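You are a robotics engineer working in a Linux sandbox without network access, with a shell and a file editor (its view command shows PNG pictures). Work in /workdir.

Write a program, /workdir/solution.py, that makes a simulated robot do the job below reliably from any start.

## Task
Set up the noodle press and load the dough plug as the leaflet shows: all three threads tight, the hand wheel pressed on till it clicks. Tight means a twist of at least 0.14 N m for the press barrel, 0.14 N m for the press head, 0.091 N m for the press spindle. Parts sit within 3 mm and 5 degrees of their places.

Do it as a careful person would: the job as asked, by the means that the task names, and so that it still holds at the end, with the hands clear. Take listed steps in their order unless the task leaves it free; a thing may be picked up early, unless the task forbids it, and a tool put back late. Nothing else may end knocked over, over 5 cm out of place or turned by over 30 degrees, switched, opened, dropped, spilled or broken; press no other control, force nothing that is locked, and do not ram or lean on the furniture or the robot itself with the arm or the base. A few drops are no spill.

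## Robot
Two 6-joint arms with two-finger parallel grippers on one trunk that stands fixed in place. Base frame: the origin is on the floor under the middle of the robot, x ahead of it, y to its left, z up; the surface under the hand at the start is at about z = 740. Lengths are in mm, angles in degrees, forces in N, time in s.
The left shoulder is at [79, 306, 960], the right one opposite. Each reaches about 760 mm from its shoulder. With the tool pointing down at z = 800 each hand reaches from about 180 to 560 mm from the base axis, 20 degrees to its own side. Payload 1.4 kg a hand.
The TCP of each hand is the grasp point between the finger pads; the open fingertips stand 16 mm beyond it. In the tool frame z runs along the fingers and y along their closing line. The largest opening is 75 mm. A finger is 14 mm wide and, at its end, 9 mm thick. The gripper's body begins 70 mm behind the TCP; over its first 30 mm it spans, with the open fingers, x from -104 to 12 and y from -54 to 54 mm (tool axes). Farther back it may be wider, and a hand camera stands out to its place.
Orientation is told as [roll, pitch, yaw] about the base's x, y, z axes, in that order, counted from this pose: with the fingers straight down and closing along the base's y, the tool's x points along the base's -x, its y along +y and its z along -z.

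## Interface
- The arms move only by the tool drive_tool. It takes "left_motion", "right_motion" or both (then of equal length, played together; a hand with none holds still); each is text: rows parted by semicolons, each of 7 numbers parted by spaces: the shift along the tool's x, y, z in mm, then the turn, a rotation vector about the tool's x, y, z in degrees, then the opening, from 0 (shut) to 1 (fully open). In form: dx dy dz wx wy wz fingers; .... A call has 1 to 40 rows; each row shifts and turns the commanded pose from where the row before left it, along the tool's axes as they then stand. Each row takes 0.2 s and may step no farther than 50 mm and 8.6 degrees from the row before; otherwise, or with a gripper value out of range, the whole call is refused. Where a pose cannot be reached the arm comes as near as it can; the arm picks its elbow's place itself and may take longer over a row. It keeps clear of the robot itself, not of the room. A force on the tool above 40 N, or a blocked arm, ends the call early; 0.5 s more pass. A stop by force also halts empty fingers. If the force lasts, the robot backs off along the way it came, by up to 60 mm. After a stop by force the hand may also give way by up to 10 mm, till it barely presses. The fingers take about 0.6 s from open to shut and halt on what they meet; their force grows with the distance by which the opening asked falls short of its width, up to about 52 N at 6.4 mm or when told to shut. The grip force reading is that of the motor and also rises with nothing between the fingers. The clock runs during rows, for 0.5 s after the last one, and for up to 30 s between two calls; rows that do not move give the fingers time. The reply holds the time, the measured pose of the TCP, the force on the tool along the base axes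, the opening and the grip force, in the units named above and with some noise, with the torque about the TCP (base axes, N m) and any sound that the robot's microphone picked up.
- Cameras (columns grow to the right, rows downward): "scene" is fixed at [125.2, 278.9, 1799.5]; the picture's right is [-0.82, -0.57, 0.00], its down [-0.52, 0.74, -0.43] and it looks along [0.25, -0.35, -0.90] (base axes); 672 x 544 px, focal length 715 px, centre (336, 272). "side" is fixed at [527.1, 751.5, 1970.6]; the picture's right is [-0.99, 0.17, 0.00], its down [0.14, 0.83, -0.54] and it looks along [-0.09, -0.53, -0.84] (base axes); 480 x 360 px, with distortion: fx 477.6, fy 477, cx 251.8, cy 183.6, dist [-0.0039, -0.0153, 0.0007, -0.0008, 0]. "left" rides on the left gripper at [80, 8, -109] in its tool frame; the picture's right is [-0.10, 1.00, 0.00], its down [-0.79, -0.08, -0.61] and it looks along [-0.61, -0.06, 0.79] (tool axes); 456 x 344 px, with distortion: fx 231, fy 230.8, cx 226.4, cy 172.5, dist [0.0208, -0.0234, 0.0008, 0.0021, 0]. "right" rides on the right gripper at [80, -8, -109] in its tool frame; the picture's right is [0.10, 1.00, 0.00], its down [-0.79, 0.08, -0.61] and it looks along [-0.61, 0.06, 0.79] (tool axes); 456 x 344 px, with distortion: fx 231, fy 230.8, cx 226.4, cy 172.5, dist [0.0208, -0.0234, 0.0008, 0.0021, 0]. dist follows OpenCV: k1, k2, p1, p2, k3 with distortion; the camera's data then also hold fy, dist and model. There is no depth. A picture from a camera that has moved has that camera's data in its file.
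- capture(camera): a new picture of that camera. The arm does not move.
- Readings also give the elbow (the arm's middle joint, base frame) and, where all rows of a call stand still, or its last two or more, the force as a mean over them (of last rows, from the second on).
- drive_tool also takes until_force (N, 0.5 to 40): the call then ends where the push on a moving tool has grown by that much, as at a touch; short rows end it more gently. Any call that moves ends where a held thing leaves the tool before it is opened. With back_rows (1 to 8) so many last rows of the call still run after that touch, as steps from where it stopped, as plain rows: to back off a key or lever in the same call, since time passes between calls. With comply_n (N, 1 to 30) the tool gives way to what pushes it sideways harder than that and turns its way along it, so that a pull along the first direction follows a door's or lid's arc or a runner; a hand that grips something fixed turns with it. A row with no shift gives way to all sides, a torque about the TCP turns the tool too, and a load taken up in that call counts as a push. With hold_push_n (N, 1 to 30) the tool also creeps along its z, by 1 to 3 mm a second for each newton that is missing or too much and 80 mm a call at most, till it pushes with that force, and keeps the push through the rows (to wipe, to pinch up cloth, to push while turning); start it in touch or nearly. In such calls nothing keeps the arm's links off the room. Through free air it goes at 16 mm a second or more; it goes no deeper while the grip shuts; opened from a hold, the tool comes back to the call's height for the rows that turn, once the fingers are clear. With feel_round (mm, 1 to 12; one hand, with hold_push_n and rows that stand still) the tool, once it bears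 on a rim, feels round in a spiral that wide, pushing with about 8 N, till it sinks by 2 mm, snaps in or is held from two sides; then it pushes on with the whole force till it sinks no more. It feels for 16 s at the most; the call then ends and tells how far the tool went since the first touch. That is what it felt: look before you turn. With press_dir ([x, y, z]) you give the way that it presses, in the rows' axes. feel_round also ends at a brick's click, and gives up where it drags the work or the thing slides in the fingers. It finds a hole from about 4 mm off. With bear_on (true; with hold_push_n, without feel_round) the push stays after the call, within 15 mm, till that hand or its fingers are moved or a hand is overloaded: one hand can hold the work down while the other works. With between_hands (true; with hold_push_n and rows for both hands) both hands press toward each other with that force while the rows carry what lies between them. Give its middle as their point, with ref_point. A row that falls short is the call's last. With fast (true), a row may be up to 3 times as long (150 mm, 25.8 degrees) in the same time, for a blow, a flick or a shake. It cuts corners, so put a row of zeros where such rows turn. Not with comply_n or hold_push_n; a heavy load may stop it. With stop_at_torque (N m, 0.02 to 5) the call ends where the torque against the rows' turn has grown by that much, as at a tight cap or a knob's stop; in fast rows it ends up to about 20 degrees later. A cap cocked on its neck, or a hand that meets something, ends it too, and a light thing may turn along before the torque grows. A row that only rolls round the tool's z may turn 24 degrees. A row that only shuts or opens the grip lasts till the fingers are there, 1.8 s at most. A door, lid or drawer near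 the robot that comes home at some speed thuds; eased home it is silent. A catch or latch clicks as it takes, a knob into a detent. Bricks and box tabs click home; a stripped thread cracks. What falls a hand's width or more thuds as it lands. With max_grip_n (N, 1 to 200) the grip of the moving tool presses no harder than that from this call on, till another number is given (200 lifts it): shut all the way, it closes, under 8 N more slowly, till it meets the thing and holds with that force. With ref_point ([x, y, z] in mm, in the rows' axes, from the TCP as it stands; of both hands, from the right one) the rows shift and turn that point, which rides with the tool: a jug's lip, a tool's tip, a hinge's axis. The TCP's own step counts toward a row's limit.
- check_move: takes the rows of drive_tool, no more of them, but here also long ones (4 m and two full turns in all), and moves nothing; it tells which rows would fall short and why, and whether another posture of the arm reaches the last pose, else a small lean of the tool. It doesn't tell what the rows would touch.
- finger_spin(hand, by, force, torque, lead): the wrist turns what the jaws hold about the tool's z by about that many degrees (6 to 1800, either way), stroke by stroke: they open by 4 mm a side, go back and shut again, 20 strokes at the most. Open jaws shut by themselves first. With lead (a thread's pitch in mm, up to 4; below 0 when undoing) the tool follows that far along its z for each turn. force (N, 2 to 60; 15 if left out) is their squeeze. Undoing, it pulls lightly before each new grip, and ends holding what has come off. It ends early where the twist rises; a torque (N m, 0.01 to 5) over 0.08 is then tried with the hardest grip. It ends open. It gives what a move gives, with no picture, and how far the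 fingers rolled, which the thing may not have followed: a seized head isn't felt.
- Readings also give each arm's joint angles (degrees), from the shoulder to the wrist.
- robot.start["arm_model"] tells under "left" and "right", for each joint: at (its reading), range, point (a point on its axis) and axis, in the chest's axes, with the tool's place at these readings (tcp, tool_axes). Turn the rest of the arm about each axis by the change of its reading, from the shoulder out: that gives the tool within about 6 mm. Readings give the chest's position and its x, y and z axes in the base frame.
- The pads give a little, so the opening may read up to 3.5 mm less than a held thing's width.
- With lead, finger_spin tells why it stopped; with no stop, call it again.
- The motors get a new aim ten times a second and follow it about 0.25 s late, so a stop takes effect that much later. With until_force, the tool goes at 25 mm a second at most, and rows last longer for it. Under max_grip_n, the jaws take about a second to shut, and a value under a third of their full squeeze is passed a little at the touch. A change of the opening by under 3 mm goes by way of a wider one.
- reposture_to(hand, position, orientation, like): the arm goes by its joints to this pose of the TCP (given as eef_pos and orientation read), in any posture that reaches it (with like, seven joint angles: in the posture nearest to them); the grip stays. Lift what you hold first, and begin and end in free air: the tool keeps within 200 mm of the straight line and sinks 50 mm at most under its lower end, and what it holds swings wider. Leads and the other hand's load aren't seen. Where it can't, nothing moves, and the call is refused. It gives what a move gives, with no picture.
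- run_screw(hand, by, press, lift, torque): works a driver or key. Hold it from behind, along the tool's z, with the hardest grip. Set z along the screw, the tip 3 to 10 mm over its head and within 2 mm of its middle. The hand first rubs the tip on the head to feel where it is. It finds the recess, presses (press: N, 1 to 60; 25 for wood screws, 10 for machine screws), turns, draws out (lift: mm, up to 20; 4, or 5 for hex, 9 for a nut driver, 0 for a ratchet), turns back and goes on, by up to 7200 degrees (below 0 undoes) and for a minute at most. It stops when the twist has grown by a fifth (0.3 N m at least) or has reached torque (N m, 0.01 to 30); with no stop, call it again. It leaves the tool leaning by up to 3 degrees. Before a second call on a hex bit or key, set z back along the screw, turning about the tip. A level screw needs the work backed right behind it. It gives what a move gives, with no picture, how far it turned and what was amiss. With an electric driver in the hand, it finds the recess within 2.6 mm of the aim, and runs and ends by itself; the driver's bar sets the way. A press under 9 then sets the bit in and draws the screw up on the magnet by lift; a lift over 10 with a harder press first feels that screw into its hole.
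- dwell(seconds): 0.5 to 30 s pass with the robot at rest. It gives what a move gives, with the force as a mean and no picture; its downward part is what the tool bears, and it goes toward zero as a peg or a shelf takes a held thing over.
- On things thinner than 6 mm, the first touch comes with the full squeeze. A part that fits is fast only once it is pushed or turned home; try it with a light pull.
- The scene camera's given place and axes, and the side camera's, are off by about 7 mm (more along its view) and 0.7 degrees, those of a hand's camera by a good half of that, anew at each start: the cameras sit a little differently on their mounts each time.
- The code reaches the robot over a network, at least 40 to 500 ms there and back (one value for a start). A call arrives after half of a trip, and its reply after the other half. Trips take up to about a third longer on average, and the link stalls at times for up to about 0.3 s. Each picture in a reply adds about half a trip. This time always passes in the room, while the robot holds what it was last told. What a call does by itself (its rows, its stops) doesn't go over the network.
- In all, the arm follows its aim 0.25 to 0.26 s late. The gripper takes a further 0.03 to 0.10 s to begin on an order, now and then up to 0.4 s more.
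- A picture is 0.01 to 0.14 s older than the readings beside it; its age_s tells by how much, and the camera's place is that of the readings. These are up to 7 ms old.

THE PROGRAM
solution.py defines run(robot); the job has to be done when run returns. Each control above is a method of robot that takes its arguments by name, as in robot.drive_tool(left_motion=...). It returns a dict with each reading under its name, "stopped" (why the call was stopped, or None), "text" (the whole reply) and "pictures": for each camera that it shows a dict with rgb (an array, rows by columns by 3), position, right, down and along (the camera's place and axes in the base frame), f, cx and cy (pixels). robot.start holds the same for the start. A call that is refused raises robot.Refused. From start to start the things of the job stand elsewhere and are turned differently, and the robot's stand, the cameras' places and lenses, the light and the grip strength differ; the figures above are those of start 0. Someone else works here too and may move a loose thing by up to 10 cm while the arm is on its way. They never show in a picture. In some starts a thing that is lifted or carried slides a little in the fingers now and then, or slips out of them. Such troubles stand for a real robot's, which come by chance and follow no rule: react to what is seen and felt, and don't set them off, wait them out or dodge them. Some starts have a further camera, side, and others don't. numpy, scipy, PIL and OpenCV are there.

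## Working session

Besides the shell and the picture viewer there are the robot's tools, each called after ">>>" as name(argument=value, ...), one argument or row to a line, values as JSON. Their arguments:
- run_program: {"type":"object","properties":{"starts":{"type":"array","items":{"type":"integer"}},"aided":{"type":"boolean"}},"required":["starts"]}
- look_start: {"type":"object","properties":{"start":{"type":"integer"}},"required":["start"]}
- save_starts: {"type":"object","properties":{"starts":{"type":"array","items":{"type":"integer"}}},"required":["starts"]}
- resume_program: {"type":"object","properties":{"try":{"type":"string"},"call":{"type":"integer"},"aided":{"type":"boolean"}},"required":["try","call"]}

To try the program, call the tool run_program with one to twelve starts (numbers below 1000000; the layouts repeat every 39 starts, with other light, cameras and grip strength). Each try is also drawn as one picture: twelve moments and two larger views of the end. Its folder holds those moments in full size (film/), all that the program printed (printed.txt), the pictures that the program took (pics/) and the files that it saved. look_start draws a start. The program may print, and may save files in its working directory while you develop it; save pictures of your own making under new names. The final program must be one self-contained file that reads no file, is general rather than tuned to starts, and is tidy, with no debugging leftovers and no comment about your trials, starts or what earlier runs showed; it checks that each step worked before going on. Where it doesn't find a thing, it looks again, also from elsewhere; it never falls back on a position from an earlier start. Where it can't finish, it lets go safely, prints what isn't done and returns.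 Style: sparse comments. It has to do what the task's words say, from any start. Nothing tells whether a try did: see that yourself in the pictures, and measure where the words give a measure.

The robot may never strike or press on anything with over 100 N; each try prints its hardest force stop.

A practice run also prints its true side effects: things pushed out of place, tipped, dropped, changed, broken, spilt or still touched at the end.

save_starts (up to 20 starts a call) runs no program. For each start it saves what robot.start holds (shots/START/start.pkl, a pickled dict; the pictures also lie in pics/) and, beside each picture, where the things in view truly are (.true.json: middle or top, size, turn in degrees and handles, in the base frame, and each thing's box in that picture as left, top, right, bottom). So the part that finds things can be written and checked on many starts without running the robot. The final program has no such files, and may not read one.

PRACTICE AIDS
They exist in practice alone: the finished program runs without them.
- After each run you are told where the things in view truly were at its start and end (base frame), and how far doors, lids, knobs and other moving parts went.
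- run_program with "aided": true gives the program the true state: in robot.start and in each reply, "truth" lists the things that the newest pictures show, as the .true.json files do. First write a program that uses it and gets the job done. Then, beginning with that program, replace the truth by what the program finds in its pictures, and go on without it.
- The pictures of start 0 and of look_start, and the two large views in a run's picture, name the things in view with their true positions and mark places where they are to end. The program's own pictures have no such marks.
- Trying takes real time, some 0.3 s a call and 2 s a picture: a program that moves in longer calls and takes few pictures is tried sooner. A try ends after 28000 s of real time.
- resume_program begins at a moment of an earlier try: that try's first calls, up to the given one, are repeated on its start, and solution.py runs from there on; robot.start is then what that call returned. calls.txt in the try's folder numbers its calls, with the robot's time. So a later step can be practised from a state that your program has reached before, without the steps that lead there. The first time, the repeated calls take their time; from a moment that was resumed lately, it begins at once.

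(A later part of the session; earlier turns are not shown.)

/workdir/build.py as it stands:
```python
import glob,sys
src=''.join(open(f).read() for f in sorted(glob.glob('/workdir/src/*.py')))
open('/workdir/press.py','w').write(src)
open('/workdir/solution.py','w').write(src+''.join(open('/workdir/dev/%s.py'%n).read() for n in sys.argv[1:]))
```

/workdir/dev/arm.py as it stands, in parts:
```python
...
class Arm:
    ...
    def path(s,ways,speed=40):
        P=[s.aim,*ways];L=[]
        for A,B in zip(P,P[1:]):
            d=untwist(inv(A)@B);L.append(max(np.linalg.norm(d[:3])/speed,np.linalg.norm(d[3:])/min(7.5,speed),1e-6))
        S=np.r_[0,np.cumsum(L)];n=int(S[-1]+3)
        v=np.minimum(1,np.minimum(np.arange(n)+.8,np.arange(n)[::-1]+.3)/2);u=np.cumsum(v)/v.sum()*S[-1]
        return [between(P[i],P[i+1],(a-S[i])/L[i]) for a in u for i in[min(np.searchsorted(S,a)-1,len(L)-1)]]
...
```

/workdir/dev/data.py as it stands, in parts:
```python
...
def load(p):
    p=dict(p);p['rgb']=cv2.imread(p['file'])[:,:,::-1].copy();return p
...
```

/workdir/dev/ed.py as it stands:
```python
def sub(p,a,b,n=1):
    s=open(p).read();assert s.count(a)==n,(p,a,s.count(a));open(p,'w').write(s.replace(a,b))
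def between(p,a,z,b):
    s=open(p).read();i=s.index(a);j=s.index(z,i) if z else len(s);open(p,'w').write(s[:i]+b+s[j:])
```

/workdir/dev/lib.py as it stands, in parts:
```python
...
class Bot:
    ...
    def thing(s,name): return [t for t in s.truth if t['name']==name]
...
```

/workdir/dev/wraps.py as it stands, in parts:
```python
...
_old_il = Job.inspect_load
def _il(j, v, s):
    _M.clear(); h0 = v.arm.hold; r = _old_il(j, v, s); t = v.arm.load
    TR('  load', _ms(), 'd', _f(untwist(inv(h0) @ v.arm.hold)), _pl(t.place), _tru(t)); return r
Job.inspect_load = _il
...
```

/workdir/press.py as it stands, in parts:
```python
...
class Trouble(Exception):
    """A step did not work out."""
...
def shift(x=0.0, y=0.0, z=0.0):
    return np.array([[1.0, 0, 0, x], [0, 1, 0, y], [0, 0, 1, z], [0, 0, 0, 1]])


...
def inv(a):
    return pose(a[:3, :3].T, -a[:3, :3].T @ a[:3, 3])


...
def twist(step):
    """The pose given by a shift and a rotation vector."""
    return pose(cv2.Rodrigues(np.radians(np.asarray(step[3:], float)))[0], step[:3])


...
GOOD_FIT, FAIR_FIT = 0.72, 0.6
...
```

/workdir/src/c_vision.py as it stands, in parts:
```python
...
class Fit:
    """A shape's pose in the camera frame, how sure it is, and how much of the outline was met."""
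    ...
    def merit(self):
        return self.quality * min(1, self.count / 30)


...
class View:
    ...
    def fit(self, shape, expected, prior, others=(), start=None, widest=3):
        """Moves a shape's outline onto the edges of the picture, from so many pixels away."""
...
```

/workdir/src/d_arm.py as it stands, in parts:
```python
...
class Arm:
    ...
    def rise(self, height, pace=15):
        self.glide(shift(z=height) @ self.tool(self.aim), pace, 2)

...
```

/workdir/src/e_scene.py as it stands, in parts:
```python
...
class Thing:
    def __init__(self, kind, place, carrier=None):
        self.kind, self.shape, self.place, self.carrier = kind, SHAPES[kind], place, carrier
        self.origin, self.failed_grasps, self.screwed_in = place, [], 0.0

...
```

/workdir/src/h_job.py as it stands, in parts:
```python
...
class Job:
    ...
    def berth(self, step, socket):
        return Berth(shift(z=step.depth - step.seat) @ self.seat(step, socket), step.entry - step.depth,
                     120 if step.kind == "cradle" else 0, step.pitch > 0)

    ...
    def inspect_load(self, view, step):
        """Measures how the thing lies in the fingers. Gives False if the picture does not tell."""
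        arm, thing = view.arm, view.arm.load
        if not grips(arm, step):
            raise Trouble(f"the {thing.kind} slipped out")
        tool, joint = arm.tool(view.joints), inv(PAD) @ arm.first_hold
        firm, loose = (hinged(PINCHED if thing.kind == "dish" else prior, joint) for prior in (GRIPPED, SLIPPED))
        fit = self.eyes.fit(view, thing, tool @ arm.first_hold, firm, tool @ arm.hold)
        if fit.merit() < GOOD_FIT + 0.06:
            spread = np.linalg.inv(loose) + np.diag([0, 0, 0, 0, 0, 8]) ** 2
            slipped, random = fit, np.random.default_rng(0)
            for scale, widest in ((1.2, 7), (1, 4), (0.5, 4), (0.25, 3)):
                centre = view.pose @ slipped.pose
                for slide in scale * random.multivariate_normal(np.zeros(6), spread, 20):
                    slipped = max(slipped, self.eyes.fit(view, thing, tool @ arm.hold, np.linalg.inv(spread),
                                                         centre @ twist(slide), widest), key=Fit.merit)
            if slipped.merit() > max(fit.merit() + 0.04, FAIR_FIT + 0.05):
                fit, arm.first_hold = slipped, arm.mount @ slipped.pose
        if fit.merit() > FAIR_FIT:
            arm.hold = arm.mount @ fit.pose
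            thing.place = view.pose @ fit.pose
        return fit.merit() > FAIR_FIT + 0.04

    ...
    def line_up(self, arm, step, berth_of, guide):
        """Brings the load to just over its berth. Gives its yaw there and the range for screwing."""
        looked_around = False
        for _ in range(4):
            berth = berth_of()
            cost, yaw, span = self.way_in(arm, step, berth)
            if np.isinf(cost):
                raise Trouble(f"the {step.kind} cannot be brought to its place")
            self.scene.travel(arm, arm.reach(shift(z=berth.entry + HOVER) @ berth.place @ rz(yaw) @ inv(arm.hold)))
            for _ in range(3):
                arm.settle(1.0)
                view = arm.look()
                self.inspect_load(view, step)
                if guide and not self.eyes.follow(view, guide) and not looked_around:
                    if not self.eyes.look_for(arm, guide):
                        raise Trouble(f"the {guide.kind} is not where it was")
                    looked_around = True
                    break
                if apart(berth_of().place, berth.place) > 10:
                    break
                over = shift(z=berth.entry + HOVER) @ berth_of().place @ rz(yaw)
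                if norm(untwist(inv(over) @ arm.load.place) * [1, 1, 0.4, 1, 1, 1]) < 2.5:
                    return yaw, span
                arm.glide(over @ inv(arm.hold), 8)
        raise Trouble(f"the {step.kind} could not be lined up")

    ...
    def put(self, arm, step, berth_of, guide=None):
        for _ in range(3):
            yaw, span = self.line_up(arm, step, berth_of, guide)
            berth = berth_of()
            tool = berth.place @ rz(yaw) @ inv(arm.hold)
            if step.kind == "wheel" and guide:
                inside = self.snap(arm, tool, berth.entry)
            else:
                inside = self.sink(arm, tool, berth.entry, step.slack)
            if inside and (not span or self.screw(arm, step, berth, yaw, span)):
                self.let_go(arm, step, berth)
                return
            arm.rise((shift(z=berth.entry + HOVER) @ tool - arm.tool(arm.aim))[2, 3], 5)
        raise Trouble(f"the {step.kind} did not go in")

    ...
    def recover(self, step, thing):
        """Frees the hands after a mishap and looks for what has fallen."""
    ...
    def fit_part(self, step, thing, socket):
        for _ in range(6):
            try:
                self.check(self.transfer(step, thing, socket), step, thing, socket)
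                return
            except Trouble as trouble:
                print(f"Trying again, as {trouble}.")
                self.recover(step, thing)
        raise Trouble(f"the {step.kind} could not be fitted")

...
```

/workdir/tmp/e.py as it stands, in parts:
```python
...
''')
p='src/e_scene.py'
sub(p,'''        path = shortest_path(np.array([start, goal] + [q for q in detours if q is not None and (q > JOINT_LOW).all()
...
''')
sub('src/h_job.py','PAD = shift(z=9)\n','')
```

```bash
cd /workdir; python - <<'E'
import sys;sys.path[:0]=['dev']
from ed import *
between('src/h_job.py','        fit = self.eyes.fit(view, thing, tool @ arm.first_hold, firm','        if fit.merit() > FAIR_FIT:\n            arm.hold','''        fit = slid = self.eyes.fit(view, thing, tool @ arm.first_hold, firm, tool @ arm.hold)
        spread, random = np.linalg.inv(loose) + np.diag([0, 0, 0, 0, 0, 8]) ** 2, np.random.default_rng(0)
        for scale, widest in ((1.2, 7), (1, 4), (0.5, 4), (0.25, 3)):
            centre = view.pose @ slid.pose
            for slide in scale * random.multivariate_normal(np.zeros(6), spread, 20):
                slid = max(slid, self.eyes.fit(view, thing, tool @ arm.hold, np.linalg.inv(spread),
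                                               centre @ twist(slide), widest), key=Fit.merit)
        if slid.merit() > max(fit.merit() + (0.01 if thing.setbacks else 0.022), FAIR_FIT + 0.05):
            fit, arm.first_hold = slid, arm.mount @ slid.pose
''')
sub('src/h_job.py','''                self.inspect_load(view, step)
                if guide and''','''                if not self.inspect_load(view, step) and guide and not arm.load.setbacks:
                    raise Trouble(f"the {step.kind} has shifted in the fingers")
                if guide and''')
sub('src/h_job.py','''                return
            arm.rise((shift(z=berth.entry''','''                return
            arm.load.setbacks += 1
            arm.rise((shift(z=berth.entry''')
sub('src/h_job.py','''                self.recover(step, thing)
''','''                thing.setbacks += 1
                self.recover(step, thing)
''')
sub('src/e_scene.py','''self.origin, self.failed_grasps, self.screwed_in = place, [], 0.0''','''self.origin, self.failed_grasps, self.setbacks, self.screwed_in = place, [], 0, 0.0''')
sub('dev/wraps.py','''_M.clear(); h0 = v.arm.hold; r = _old_il(j, v, s); t = v.arm.load
    TR('  load', _ms(),''','''_M.clear(); h0 = v.arm.hold; f0 = v.arm.first_hold; k0 = len(KEEP.get('fits', [])); r = _old_il(j, v, s); t = v.arm.load; del KEEP['fits'][k0 + 1:]
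    TR('  load', _ms(), '' if r else '!! poor', '' if f0 is v.arm.first_hold else '!! slid',''')
E
python build.py hook trace wraps; python -c "import solution"
```

```text
(no output)
```

>>> run_program(
  starts=[0,1,2,4,6,7,8,9,10,11,12,13],
  aided=true,
)

```text
start 0: the program ran to its end; ended at 1220 s after 574 calls; force stops 0; side effects: none; picture: runs/032_start0/film.png
truly, at the start (base frame, mm): press foot middle [457.0, -86.0, 756.0], turned -77.0 degrees; noodle dish middle [419.0, 141.0, 754.0], turned -158.0 degrees; press leg middle [581.0, 226.0, 790.0], turned -102.0 degrees; press leg middle [571.0, 177.0, 790.0], turned -102.0 degrees; press leg middle [561.0, 128.0, 790.0], turned -102.0 degrees; press cradle middle [447.0, 354.0, 748.0], turned 168.0 degrees; noodle die middle [323.0, -229.0, 749.0], turned -102.0 degrees; dough plug middle [307.0, -378.0, 760.0], turned 117.0 degrees; piston middle [310.0, -304.0, 755.0], turned 23.0 degrees; press barrel middle [395.0, -324.0, 778.0], turned 10.0 degrees; press head middle [428.0, -244.0, 757.0], turned 6.0 degrees; press spindle middle [313.0, 32.0, 767.0], turned 55.0 degrees; hand wheel middle [553.0, -372.0, 753.0], turned -79.0 degrees; chilli paste pot middle [344.0, 505.0, 753.0], turned -90.0 degrees; dough saucer middle [364.0, -430.0, 747.0], turned -90.0 degrees; pot cap middle [434.0, 505.0, 745.0], turned -90.0 degrees
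truly, at the end (base frame, mm): press foot middle [457.0, -86.0, 756.0], turned -77.0 degrees; noodle dish middle [455.0, -85.0, 768.0], turned 121.0 degrees; press leg middle [412.0, -38.0, 798.0], turned -141.0 degrees; press leg middle [438.0, -149.0, 798.0], turned -141.0 degrees; press leg middle [521.0, -71.0, 799.0], turned -138.0 degrees; press cradle middle [452.0, -102.0, 837.0], turned 163.0 degrees; noodle die middle [456.0, -86.0, 846.0], turned -88.0 degrees; dough plug middle [454.0, -86.0, 875.0], turned -173.0 degrees; piston middle [456.0, -86.0, 910.0], turned 54.0 degrees; press barrel middle [456.0, -86.0, 876.0], turned 84.0 degrees; press head middle [456.0, -86.0, 923.0], turned 76.0 degrees; press spindle middle [456.0, -86.0, 954.0], turned -16.0 degrees; hand wheel middle [456.0, -86.0, 984.0], turned -64.0 degrees; dough saucer middle [364.0, -430.0, 747.0], turned -90.0 degrees; chilli paste pot middle [344.0, 505.0, 753.0], turned -90.0 degrees; pot cap middle [434.0, 505.0, 745.0], turned -90.0 degrees
cpu 89 calls 575

start 1: the program ran to its end; ended at 1294 s after 549 calls; force stops 0; side effects: none; picture: runs/032_start1/film.png
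truly, at the start (base frame, mm): press foot middle [336.0, 0.0, 756.0], turned -99.0 degrees; noodle dish middle [314.0, 160.0, 754.0], turned -90.0 degrees; press leg middle [537.0, 281.0, 790.0], turned -100.0 degrees; press leg middle [528.0, 232.0, 790.0], turned -100.0 degrees; press leg middle [519.0, 183.0, 790.0], turned -100.0 degrees; press cradle middle [378.0, 311.0, 748.0], turned 74.0 degrees; noodle die middle [307.0, -153.0, 749.0], turned -157.0 degrees; dough plug middle [357.0, -266.0, 760.0], turned 3.0 degrees; piston middle [289.0, -254.0, 755.0], turned -133.0 degrees; press barrel middle [497.0, 19.0, 778.0], turned 111.0 degrees; press head middle [566.0, -267.0, 757.0], turned -175.0 degrees; press spindle middle [236.0, 156.0, 767.0], turned -124.0 degrees; hand wheel middle [459.0, -199.0, 753.0], turned 160.0 degrees; pin rack middle [523.0, 208.0, 753.0], turned -100.0 degrees; dough saucer middle [314.0, -380.0, 747.0], turned -90.0 degrees; leaflet middle [692.0, 12.0, 873.0], turned -90.0 degrees
truly, at the end (base frame, mm): press foot middle [336.0, 0.0, 756.0], turned -99.0 degrees; noodle dish middle [335.0, 0.0, 768.0], turned -158.0 degrees; press leg middle [311.0, 62.0, 799.0], turned -145.0 degrees; press leg middle [292.0, -51.0, 799.0], turned -158.0 degrees; press leg middle [402.0, -11.0, 799.0], turned -132.0 degrees; press cradle middle [325.0, 16.0, 841.0], turned 21.0 degrees; noodle die middle [329.0, 1.0, 850.0], turned -135.0 degrees; dough plug middle [327.0, 0.0, 879.0], turned 42.0 degrees; piston middle [322.0, 2.0, 914.0], turned -140.0 degrees; press barrel middle [326.0, 1.0, 880.0], turned 129.0 degrees; press head middle [536.0, 59.0, 758.0], turned 44.0 degrees; press spindle middle [236.0, 156.0,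 767.0], turned -124.0 degrees; hand wheel middle [459.0, -199.0, 753.0], turned 160.0 degrees; leaflet middle [692.0, 12.0, 873.0], turned -90.0 degrees; pin rack middle [522.0, 208.0, 753.0], turned -100.0 degrees; chilli paste pot middle [294.0, 555.0, 753.0], turned -90.0 degrees
Trying again, as the dish does not sit right.
Trying again, as the dish does not sit right.
Trying again, as the left arm stopped in row 11 (left hand): the held thing left the tool; the commanded pose is now the measured one.
Trying again, as the robot refused a move: row 1 steps farther than a row can; nothing moved.
Stopped, as the robot refused a move: row 1 steps farther than a row can; nothing moved. Not fitted: head, spindle, wheel.
The right hand is not parked, as a move is out of reach.
cpu 120 calls 548

start 2: the program ran to its end; ended at 1282 s after 571 calls; force stops 0; side effects: none; picture: runs/032_start2/film.png
truly, at the start (base frame, mm): press foot middle [431.0, -39.0, 756.0], turned -11.0 degrees; noodle dish middle [353.0, 242.0, 754.0], turned 88.0 degrees; press leg middle [452.0, 273.0, 790.0], turned -72.0 degrees; press leg middle [467.0, 226.0, 790.0], turned -72.0 degrees; press leg middle [483.0, 178.0, 790.0], turned -72.0 degrees; press cradle middle [467.0, 424.0, 748.0], turned 10.0 degrees; noodle die middle [321.0, -194.0, 749.0], turned -63.0 degrees; dough plug middle [398.0, -190.0, 760.0], turned 83.0 degrees; piston middle [333.0, -278.0, 755.0], turned 131.0 degrees; press barrel middle [592.0, -284.0, 778.0], turned -129.0 degrees; press head middle [480.0, -204.0, 757.0], turned -13.0 degrees; press spindle middle [656.0, 252.0, 767.0], turned 105.0 degrees; hand wheel middle [586.0, -112.0, 753.0], turned -48.0 degrees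; chilli paste pot middle [344.0, 555.0, 753.0], turned -90.0 degrees; dough saucer middle [364.0, -380.0, 747.0], turned -90.0 degrees; pot cap middle [434.0, 555.0, 745.0], turned -90.0 degrees
truly, at the end (base frame, mm): press foot middle [431.0, -39.0, 756.0], turned -11.0 degrees; noodle dish middle [430.0, -38.0, 768.0], turned 39.0 degrees; press leg middle [444.0, 26.0, 798.0], turned -107.0 degrees; press leg middle [369.0, -61.0, 799.0], turned -70.0 degrees; press leg middle [481.0, -82.0, 798.0], turned -72.0 degrees; press cradle middle [434.0, -23.0, 837.0], turned -11.0 degrees; noodle die middle [431.0, -40.0, 846.0], turned -54.0 degrees; dough plug middle [429.0, -41.0, 875.0], turned 108.0 degrees; piston middle [431.0, -39.0, 910.0], turned 134.0 degrees; press barrel middle [431.0, -39.0, 875.0], turned -50.0 degrees; press head middle [431.0, -39.0, 923.0], turned 57.0 degrees; press spindle middle [432.0, -39.0, 954.0], turned 140.0 degrees; hand wheel middle [432.0, -39.0, 984.0], turned -52.0 degrees; dough saucer middle [364.0, -380.0, 747.0], turned -90.0 degrees; chilli paste pot middle [344.0, 555.0, 753.0], turned -90.0 degrees; pot cap middle [434.0, 555.0, 745.0], turned -90.0 degrees
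cpu 95 calls 572

start 4: the program ran to its end; ended at 772 s after 336 calls; force stops 0; side effects: none; picture: runs/032_start4/film.png
truly, at the start (base frame, mm): press foot middle [295.0, 33.0, 756.0], turned -78.0 degrees; noodle dish middle [299.0, 213.0, 754.0], turned -94.0 degrees; press leg middle [447.0, 425.0, 790.0], turned -83.0 degrees; press leg middle [453.0, 375.0, 790.0], turned -83.0 degrees; press leg middle [460.0, 326.0, 790.0], turned -83.0 degrees; press cradle middle [308.0, 374.0, 748.0], turned -159.0 degrees; noodle die middle [368.0, -197.0, 749.0], turned 7.0 degrees; dough plug middle [418.0, -298.0, 760.0], turned 175.0 degrees; piston middle [236.0, -113.0, 755.0], turned 77.0 degrees; press barrel middle [207.0, -208.0, 778.0], turned -121.0 degrees; press head middle [443.0, -190.0, 757.0], turned 10.0 degrees; press spindle middle [460.0, 163.0, 767.0], turned -15.0 degrees; hand wheel middle [449.0, -53.0, 753.0], turned -113.0 degrees; dough saucer middle [264.0, -330.0, 747.0], turned -90.0 degrees; leaflet middle [635.0, -10.0, 873.0], turned -91.0 degrees; pin rack middle [457.0, 351.0, 753.0], turned -83.0 degrees
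truly, at the end (base frame, mm): press foot middle [254.0, 64.0, 756.0], turned -85.0 degrees; noodle dish middle [418.0, -435.0, 754.0], turned -171.0 degrees; press leg middle [447.0, 425.0, 790.0], turned -83.0 degrees; press leg middle [453.0, 375.0, 790.0], turned -83.0 degrees; press leg middle [460.0, 326.0, 790.0], turned -83.0 degrees; press cradle middle [308.0, 374.0, 748.0], turned -159.0 degrees; noodle die middle [368.0, -197.0, 749.0], turned 7.0 degrees; dough plug middle [418.0, -298.0, 760.0], turned 175.0 degrees; piston middle [236.0, -113.0, 755.0], turned 77.0 degrees; press barrel middle [207.0, -208.0, 778.0], turned -121.0 degrees; press head middle [443.0, -190.0, 757.0], turned 10.0 degrees; press spindle middle [460.0, 163.0, 767.0], turned -15.0 degrees; hand wheel middle [449.0, -53.0, 753.0], turned -113.0 degrees; dough saucer middle [264.0, -330.0, 747.0], turned -90.0 degrees; chilli paste pot middle [244.0, 605.0, 753.0], turned -90.0 degrees; pin rack middle [457.0, 351.0, 753.0], turned -83.0 degrees
Trying again, as the foot is not where it was.
Trying again, as the foot is not where it was.
Trying again, as the foot is not where it was.
Trying again, as the foot is not where it was.
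Trying again, as the foot is not where it was.
Trying again, as the foot is not where it was.
Stopped, as the dish could not be fitted. Not fitted: dish, leg, leg, leg, cradle, die, barrel, plug, piston, head, spindle, wheel.
cpu 88 calls 337

start 6: the program ran to its end; ended at 1115 s after 536 calls; force stops 0; side effects: none; picture: runs/032_start6/film.png
truly, at the start (base frame, mm): press foot middle [363.0, -208.0, 756.0], turned -1.0 degrees; noodle dish middle [399.0, -4.0, 754.0], turned 118.0 degrees; press leg middle [566.0, 265.0, 790.0], turned -87.0 degrees; press leg middle [569.0, 215.0, 790.0], turned -87.0 degrees; press leg middle [571.0, 165.0, 790.0], turned -87.0 degrees; press cradle middle [442.0, 259.0, 748.0], turned -87.0 degrees; noodle die middle [339.0, -375.0, 749.0], turned 108.0 degrees; dough plug middle [324.0, -589.0, 760.0], turned 135.0 degrees; piston middle [441.0, -339.0, 755.0], turned 178.0 degrees; press barrel middle [482.0, -485.0, 778.0], turned 121.0 degrees; press head middle [515.0, -44.0, 757.0], turned 120.0 degrees; press spindle middle [439.0, 97.0, 767.0], turned 31.0 degrees; hand wheel middle [533.0, -280.0, 753.0], turned 85.0 degrees; chilli paste pot middle [344.0, 455.0, 753.0], turned -90.0 degrees; pot cap middle [434.0, 455.0, 745.0], turned -90.0 degrees; dough saucer middle [364.0, -480.0, 747.0], turned -90.0 degrees
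truly, at the end (base frame, mm): press foot middle [363.0, -208.0, 756.0], turned -1.0 degrees; noodle dish middle [363.0, -206.0, 768.0], turned 57.0 degrees; press leg middle [365.0, -142.0, 798.0], turned -146.0 degrees; press leg middle [306.0, -240.0, 798.0], turned -161.0 degrees; press leg middle [420.0, -242.0, 798.0], turned -143.0 degrees; press cradle middle [378.0, -216.0, 837.0], turned -121.0 degrees; noodle die middle [363.0, -208.0, 846.0], turned 126.0 degrees; dough plug middle [364.0, -207.0, 875.0], turned 139.0 degrees; piston middle [363.0, -208.0, 910.0], turned -168.0 degrees; press barrel middle [364.0, -208.0, 876.0], turned 129.0 degrees; press head middle [364.0, -208.0, 923.0], turned 134.0 degrees; press spindle middle [364.0, -208.0, 954.0], turned 60.0 degrees; hand wheel middle [364.0, -208.0, 984.0], turned 49.0 degrees; chilli paste pot middle [344.0, 455.0, 753.0], turned -90.0 degrees; dough saucer middle [364.0, -480.0, 747.0], turned -90.0 degrees; pot cap middle [434.0, 455.0, 745.0], turned -90.0 degrees
cpu 91 calls 537

start 7: the program ran to its end; ended at 1206 s after 599 calls; force stops 0; side effects: none; picture: runs/032_start7/film.png
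truly, at the start (base frame, mm): press foot middle [465.0, -74.0, 756.0], turned 160.0 degrees; noodle dish middle [282.0, 121.0, 754.0], turned 177.0 degrees; press leg middle [479.0, 236.0, 790.0], turned -87.0 degrees; press leg middle [482.0, 186.0, 790.0], turned -87.0 degrees; press leg middle [484.0, 136.0, 790.0], turned -87.0 degrees; press cradle middle [351.0, 324.0, 748.0], turned 95.0 degrees; noodle die middle [264.0, -192.0, 749.0], turned -127.0 degrees; dough plug middle [371.0, -337.0, 760.0], turned -65.0 degrees; piston middle [509.0, -319.0, 755.0], turned 70.0 degrees; press barrel middle [291.0, -104.0, 778.0], turned -128.0 degrees; press head middle [386.0, -261.0, 757.0], turned -94.0 degrees; press spindle middle [313.0, 214.0, 767.0], turned 16.0 degrees; hand wheel middle [551.0, -432.0, 753.0], turned -129.0 degrees; chilli paste pot middle [294.0, 505.0, 753.0], turned -90.0 degrees; pot cap middle [384.0, 505.0, 745.0], turned -90.0 degrees; dough saucer middle [314.0, -430.0, 747.0], turned -90.0 degrees
truly, at the end (base frame, mm): press foot middle [465.0, -74.0, 756.0], turned 160.0 degrees; noodle dish middle [465.0, -76.0, 768.0], turned 175.0 degrees; press leg middle [423.0, -23.0, 798.0], turned -123.0 degrees; press leg middle [442.0, -136.0, 798.0], turned -145.0 degrees; press leg middle [530.0, -63.0, 799.0], turned -113.0 degrees; press cradle middle [455.0, -61.0, 837.0], turned 40.0 degrees; noodle die middle [466.0, -74.0, 846.0], turned -166.0 degrees; dough plug middle [463.0, -75.0, 875.0], turned -34.0 degrees; piston middle [465.0, -74.0, 910.0], turned 101.0 degrees; press barrel middle [465.0, -74.0, 876.0], turned -121.0 degrees; press head middle [465.0, -74.0, 923.0], turned -23.0 degrees; press spindle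 middle [465.0, -74.0, 954.0], turned -61.0 degrees; hand wheel middle [465.0, -74.0, 984.0], turned -61.0 degrees; dough saucer middle [314.0, -430.0, 747.0], turned -90.0 degrees; chilli paste pot middle [294.0, 505.0, 753.0], turned -90.0 degrees; pot cap middle [384.0, 505.0, 745.0], turned -90.0 degrees
cpu 90 calls 600

start 8: the program ran to its end; ended at 243 s after 109 calls; force stops 0; side effects: none; picture: runs/032_start8/film.png
truly, at the start (base frame, mm): press foot middle [483.0, -173.0, 756.0], turned -110.0 degrees; noodle dish middle [342.0, 1.0, 754.0], turned -85.0 degrees; press leg middle [543.0, 157.0, 790.0], turned -91.0 degrees; press leg middle [542.0, 107.0, 790.0], turned -91.0 degrees; press leg middle [541.0, 57.0, 790.0], turned -91.0 degrees; press cradle middle [410.0, 201.0, 748.0], turned -101.0 degrees; noodle die middle [482.0, -499.0, 749.0], turned 173.0 degrees; dough plug middle [312.0, -285.0, 760.0], turned -82.0 degrees; piston middle [303.0, -409.0, 755.0], turned 61.0 degrees; press barrel middle [386.0, -344.0, 778.0], turned 81.0 degrees; press head middle [650.0, -445.0, 757.0], turned 72.0 degrees; press spindle middle [670.0, 130.0, 767.0], turned 70.0 degrees; hand wheel middle [428.0, -427.0, 753.0], turned 76.0 degrees; chilli paste pot middle [344.0, 405.0, 753.0], turned -90.0 degrees; pot cap middle [434.0, 405.0, 745.0], turned -90.0 degrees; steamed leaf parcel middle [339.0, 533.0, 753.0], turned -93.0 degrees
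truly, at the end (base frame, mm): press foot middle [492.0, -117.0, 756.0], turned -110.0 degrees; noodle dish middle [504.0, -145.0, 772.0], turned 127.0 degrees; press leg middle [543.0, 157.0, 790.0], turned -91.0 degrees; press leg middle [542.0, 107.0, 790.0], turned -91.0 degrees; press leg middle [541.0, 57.0, 790.0], turned -91.0 degrees; press cradle middle [410.0, 201.0, 748.0], turned -101.0 degrees; noodle die middle [482.0, -499.0, 749.0], turned 173.0 degrees; dough plug middle [312.0, -285.0, 760.0], turned -82.0 degrees; piston middle [303.0, -409.0, 755.0], turned 61.0 degrees; press barrel middle [386.0, -344.0, 778.0], turned 81.0 degrees; press head middle [650.0, -445.0, 757.0], turned 72.0 degrees; press spindle middle [670.0, 130.0, 767.0], turned 70.0 degrees; hand wheel middle [428.0, -427.0, 753.0], turned 76.0 degrees; dough saucer middle [364.0, -530.0, 747.0], turned -90.0 degrees; pot cap middle [434.0, 405.0, 745.0], turned -90.0 degrees; thumb nut middle [539.0, 410.0, 748.0], turned -90.0 degrees
Trying again, as the foot is not where it was.
Stopped, as there is no place to put the dish down. Not fitted: dish, leg, leg, leg, cradle, die, barrel, plug, piston, head, spindle, wheel.
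cpu 45 calls 110

start 9: the program ran to its end; ended at 1860 s after 879 calls; force stops 0; side effects: none; picture: runs/032_start9/film.png
truly, at the start (base frame, mm): press foot middle [443.0, -120.0, 756.0], turned -95.0 degrees; noodle dish middle [472.0, 63.0, 754.0], turned 144.0 degrees; press leg middle [601.0, 179.0, 790.0], turned -93.0 degrees; press leg middle [598.0, 129.0, 790.0], turned -93.0 degrees; press leg middle [595.0, 79.0, 790.0], turned -93.0 degrees; press cradle middle [501.0, 312.0, 748.0], turned 147.0 degrees; noodle die middle [399.0, -306.0, 749.0], turned -149.0 degrees; dough plug middle [447.0, -564.0, 760.0], turned 146.0 degrees; piston middle [653.0, -421.0, 755.0], turned -116.0 degrees; press barrel middle [528.0, -378.0, 778.0], turned 96.0 degrees; press head middle [606.0, -187.0, 757.0], turned 22.0 degrees; press spindle middle [615.0, -41.0, 767.0], turned 4.0 degrees; hand wheel middle [578.0, -284.0, 753.0], turned 34.0 degrees; chilli paste pot middle [394.0, 455.0, 753.0], turned -90.0 degrees; pot cap middle [484.0, 455.0, 745.0], turned -90.0 degrees; steamed leaf parcel middle [389.0, 583.0, 753.0], turned -93.0 degrees
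truly, at the end (base frame, mm): press foot middle [420.0, -59.0, 756.0], turned -92.0 degrees; noodle dish middle [219.0, -649.0, 14.0], turned 10.0 degrees; press leg middle [601.0, 179.0, 790.0], turned -93.0 degrees; press leg middle [598.0, 129.0, 790.0], turned -93.0 degrees; press leg middle [595.0, 79.0, 790.0], turned -93.0 degrees; press cradle middle [501.0, 312.0, 748.0], turned 147.0 degrees; noodle die middle [399.0, -306.0, 749.0], turned -149.0 degrees; dough plug middle [447.0, -564.0, 760.0], turned 146.0 degrees; piston middle [653.0, -421.0, 755.0], turned -116.0 degrees; press barrel middle [528.0, -378.0, 778.0], turned 96.0 degrees; press head middle [606.0, -187.0, 757.0], turned 22.0 degrees; press spindle middle [615.0, -41.0, 767.0], turned 4.0 degrees; hand wheel middle [578.0, -284.0, 753.0], turned 34.0 degrees; chilli paste pot middle [394.0, 455.0, 753.0], turned -90.0 degrees; dough saucer middle [451.0, -495.0, 747.0], turned -112.0 degrees; steamed leaf parcel middle [389.0, 583.0, 753.0], turned -93.0 degrees
Trying again, as the foot is not where it was.
Trying again, as the foot is not where it was.
Trying again, as the dish was not found.
Trying again, as the dish was not found.
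Trying again, as the dish was not found.
Trying again, as the dish was not found.
Stopped, as the dish could not be fitted. Not fitted: dish, leg, leg, leg, cradle, die, barrel, plug, piston, head, spindle, wheel.
cpu 176 calls 880

start 10: the program ran to its end; ended at 1181 s after 511 calls; force stops 0; side effects: none; picture: runs/032_start10/film.png
truly, at the start (base frame, mm): press foot middle [283.0, -118.0, 756.0], turned -92.0 degrees; noodle dish middle [314.0, 119.0, 754.0], turned 99.0 degrees; press leg middle [431.0, 269.0, 790.0], turned -82.0 degrees; press leg middle [438.0, 220.0, 790.0], turned -82.0 degrees; press leg middle [446.0, 170.0, 790.0], turned -82.0 degrees; press cradle middle [245.0, 348.0, 748.0], turned 1.0 degrees; noodle die middle [452.0, -161.0, 749.0], turned 129.0 degrees; dough plug middle [477.0, -309.0, 760.0], turned 161.0 degrees; piston middle [351.0, -267.0, 755.0], turned -42.0 degrees; press barrel middle [461.0, -439.0, 778.0], turned -100.0 degrees; press head middle [293.0, -355.0, 757.0], turned 169.0 degrees; press spindle middle [361.0, 29.0, 767.0], turned 109.0 degrees; hand wheel middle [426.0, -60.0, 753.0], turned -171.0 degrees; chilli paste pot middle [244.0, 455.0, 753.0], turned -90.0 degrees; pot cap middle [334.0, 455.0, 745.0], turned -90.0 degrees; thumb nut middle [439.0, 460.0, 748.0], turned -90.0 degrees
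truly, at the end (base frame, mm): press foot middle [283.0, -118.0, 756.0], turned -92.0 degrees; noodle dish middle [283.0, -116.0, 768.0], turned 138.0 degrees; press leg middle [251.0, -59.0, 799.0], turned -134.0 degrees; press leg middle [349.0, -120.0, 798.0], turned -149.0 degrees; press leg middle [247.0, -174.0, 799.0], turned -163.0 degrees; press cradle middle [299.0, -118.0, 837.0], turned -93.0 degrees; noodle die middle [282.0, -118.0, 846.0], turned 146.0 degrees; dough plug middle [283.0, -119.0, 875.0], turned -160.0 degrees; piston middle [282.0, -118.0, 910.0], turned -1.0 degrees; press barrel middle [282.0, -118.0, 876.0], turned -63.0 degrees; press head middle [282.0, -118.0, 923.0], turned -139.0 degrees; press spindle middle [282.0, -118.0, 954.0], turned -179.0 degrees; hand wheel middle [282.0, -118.0, 984.0], turned -111.0 degrees; chilli paste pot middle [244.0, 455.0, 753.0], turned -90.0 degrees; dough saucer middle [264.0, -480.0, 747.0], turned -90.0 degrees; pot cap middle [334.0, 455.0, 745.0], turned -90.0 degrees
cpu 95 calls 512

start 11: the program ran to its end; ended at 1167 s after 553 calls; force stops 0; side effects: none; picture: runs/032_start11/film.png
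truly, at the start (base frame, mm): press foot middle [375.0, -32.0, 756.0], turned 106.0 degrees; noodle dish middle [344.0, 173.0, 754.0], turned 161.0 degrees; press leg middle [492.0, 368.0, 790.0], turned -88.0 degrees; press leg middle [494.0, 318.0, 790.0], turned -88.0 degrees; press leg middle [496.0, 268.0, 790.0], turned -88.0 degrees; press cradle middle [355.0, 393.0, 748.0], turned -4.0 degrees; noodle die middle [255.0, -278.0, 749.0], turned -30.0 degrees; dough plug middle [508.0, -296.0, 760.0], turned 73.0 degrees; piston middle [422.0, -309.0, 755.0], turned 127.0 degrees; press barrel middle [543.0, -68.0, 778.0], turned 100.0 degrees; press head middle [391.0, -229.0, 757.0], turned 173.0 degrees; press spindle middle [585.0, 279.0, 767.0], turned -16.0 degrees; hand wheel middle [522.0, -203.0, 753.0], turned -86.0 degrees; chilli paste pot middle [294.0, 555.0, 753.0], turned -90.0 degrees; pot cap middle [384.0, 555.0, 745.0], turned -90.0 degrees; dough saucer middle [314.0, -380.0, 747.0], turned -90.0 degrees
truly, at the end (base frame, mm): press foot middle [375.0, -32.0, 756.0], turned 106.0 degrees; noodle dish middle [374.0, -34.0, 768.0], turned 126.0 degrees; press leg middle [391.0, 32.0, 799.0], turned -155.0 degrees; press leg middle [312.0, -50.0, 799.0], turned -161.0 degrees; press leg middle [423.0, -77.0, 798.0], turned -141.0 degrees; press cradle middle [379.0, -16.0, 837.0], turned -14.0 degrees; noodle die middle [375.0, -32.0, 846.0], turned -35.0 degrees; dough plug middle [375.0, -32.0, 875.0], turned 111.0 degrees; piston middle [375.0, -31.0, 910.0], turned 165.0 degrees; press barrel middle [375.0, -32.0, 876.0], turned 145.0 degrees; press head middle [375.0, -32.0, 923.0], turned -117.0 degrees; press spindle middle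 [375.0, -32.0, 954.0], turned -12.0 degrees; hand wheel middle [375.0, -32.0, 984.0], turned -55.0 degrees; dough saucer middle [314.0, -380.0, 747.0], turned -90.0 degrees; chilli paste pot middle [294.0, 555.0, 753.0], turned -90.0 degrees; pot cap middle [384.0, 555.0, 745.0], turned -90.0 degrees
cpu 90 calls 554

start 12: the program ran to its end; ended at 1240 s after 542 calls; force stops 0; side effects: none; picture: runs/032_start12/film.png
truly, at the start (base frame, mm): press foot middle [323.0, -31.0, 756.0], turned -91.0 degrees; noodle dish middle [396.0, 149.0, 754.0], turned 93.0 degrees; press leg middle [509.0, 350.0, 790.0], turned -97.0 degrees; press leg middle [503.0, 300.0, 790.0], turned -97.0 degrees; press leg middle [497.0, 250.0, 790.0], turned -97.0 degrees; press cradle middle [333.0, 302.0, 748.0], turned 32.0 degrees; noodle die middle [277.0, -160.0, 749.0], turned 101.0 degrees; dough plug middle [312.0, -459.0, 760.0], turned 26.0 degrees; piston middle [318.0, -243.0, 755.0], turned 144.0 degrees; press barrel middle [480.0, 10.0, 778.0], turned 7.0 degrees; press head middle [488.0, -143.0, 757.0], turned -133.0 degrees; press spindle middle [516.0, 88.0, 767.0], turned -10.0 degrees; hand wheel middle [499.0, -331.0, 753.0], turned -81.0 degrees; chilli paste pot middle [294.0, 555.0, 753.0], turned -90.0 degrees; pot cap middle [384.0, 555.0, 745.0], turned -90.0 degrees; dough saucer middle [379.0, -441.0, 747.0], turned -124.0 degrees
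truly, at the end (base frame, mm): press foot middle [323.0, -31.0, 756.0], turned -91.0 degrees; noodle dish middle [322.0, -32.0, 768.0], turned 80.0 degrees; press leg middle [291.0, 27.0, 799.0], turned -162.0 degrees; press leg middle [289.0, -87.0, 798.0], turned -171.0 degrees; press leg middle [389.0, -32.0, 799.0], turned -143.0 degrees; press cradle middle [316.0, -16.0, 837.0], turned 29.0 degrees; noodle die middle [324.0, -31.0, 846.0], turned 109.0 degrees; dough plug middle [323.0, -31.0, 875.0], turned 69.0 degrees; piston middle [323.0, -31.0, 910.0], turned 176.0 degrees; press barrel middle [324.0, -30.0, 876.0], turned -107.0 degrees; press head middle [324.0, -30.0, 923.0], turned -80.0 degrees; press spindle middle [324.0, -30.0, 954.0], turned 14.0 degrees; hand wheel middle [324.0, -30.0, 984.0], turned -48.0 degrees; dough saucer middle [379.0, -441.0, 747.0], turned -124.0 degrees; chilli paste pot middle [294.0, 555.0, 753.0], turned -90.0 degrees; pot cap middle [384.0, 555.0, 745.0], turned -90.0 degrees
cpu 90 calls 543

start 13: the program ran to its end; ended at 247 s after 120 calls; force stops 1, the hardest at 41 N; side effects: none; picture: runs/032_start13/film.png
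truly, at the start (base frame, mm): press foot middle [408.0, -81.0, 756.0], turned -90.0 degrees; noodle dish middle [313.0, 167.0, 754.0], turned -98.0 degrees; press leg middle [481.0, 339.0, 790.0], turned -93.0 degrees; press leg middle [478.0, 289.0, 790.0], turned -93.0 degrees; press leg middle [475.0, 239.0, 790.0], turned -93.0 degrees; press cradle middle [319.0, 340.0, 748.0], turned 79.0 degrees; noodle die middle [318.0, 52.0, 749.0], turned 4.0 degrees; dough plug middle [355.0, -424.0, 765.0], turned -111.0 degrees; piston middle [535.0, -46.0, 755.0], turned 167.0 degrees; press barrel middle [398.0, -278.0, 778.0], turned -87.0 degrees; press head middle [507.0, -469.0, 757.0], turned 52.0 degrees; press spindle middle [286.0, -66.0, 767.0], turned -143.0 degrees; hand wheel middle [575.0, -321.0, 753.0], turned -56.0 degrees; chilli paste pot middle [294.0, 505.0, 753.0], turned -90.0 degrees; pot cap middle [384.0, 505.0, 745.0], turned -90.0 degrees; steamed leaf parcel middle [289.0, 633.0, 753.0], turned -93.0 degrees
truly, at the end (base frame, mm): press foot middle [408.0, -81.0, 756.0], turned -90.0 degrees; noodle dish middle [323.0, 170.0, 754.0], turned -100.0 degrees; press leg middle [481.0, 339.0, 790.0], turned -93.0 degrees; press leg middle [478.0, 289.0, 790.0], turned -93.0 degrees; press leg middle [475.0, 239.0, 790.0], turned -93.0 degrees; press cradle middle [319.0, 340.0, 748.0], turned 79.0 degrees; noodle die middle [318.0, -1.0, 749.0], turned -11.0 degrees; dough plug middle [355.0, -424.0, 765.0], turned -111.0 degrees; piston middle [535.0, -46.0, 755.0], turned 167.0 degrees; press barrel middle [398.0, -278.0, 778.0], turned -87.0 degrees; press head middle [507.0, -469.0, 757.0], turned 52.0 degrees; press spindle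 middle [259.0, -101.0, 753.0], turned 164.0 degrees; hand wheel middle [575.0, -321.0, 753.0], turned -56.0 degrees; dough saucer middle [355.0, -424.0, 747.0], turned -111.0 degrees; chilli paste pot middle [294.0, 505.0, 753.0], turned -90.0 degrees; pot cap middle [384.0, 505.0, 745.0], turned -90.0 degrees
Trying again, as the robot refused a move: row 1 steps farther than a row can; nothing moved.
Trying again, as the left arm stopped in row 9 (left hand): the force on the tool passed its limit at 41 N (the readings are from after the stop); the commanded pose is now the measured one.
Stopped, as a move is out of reach. Not fitted: dish, leg, leg, leg, cradle, die, barrel, plug, piston, head, spindle, wheel.
cpu 40 calls 120
```

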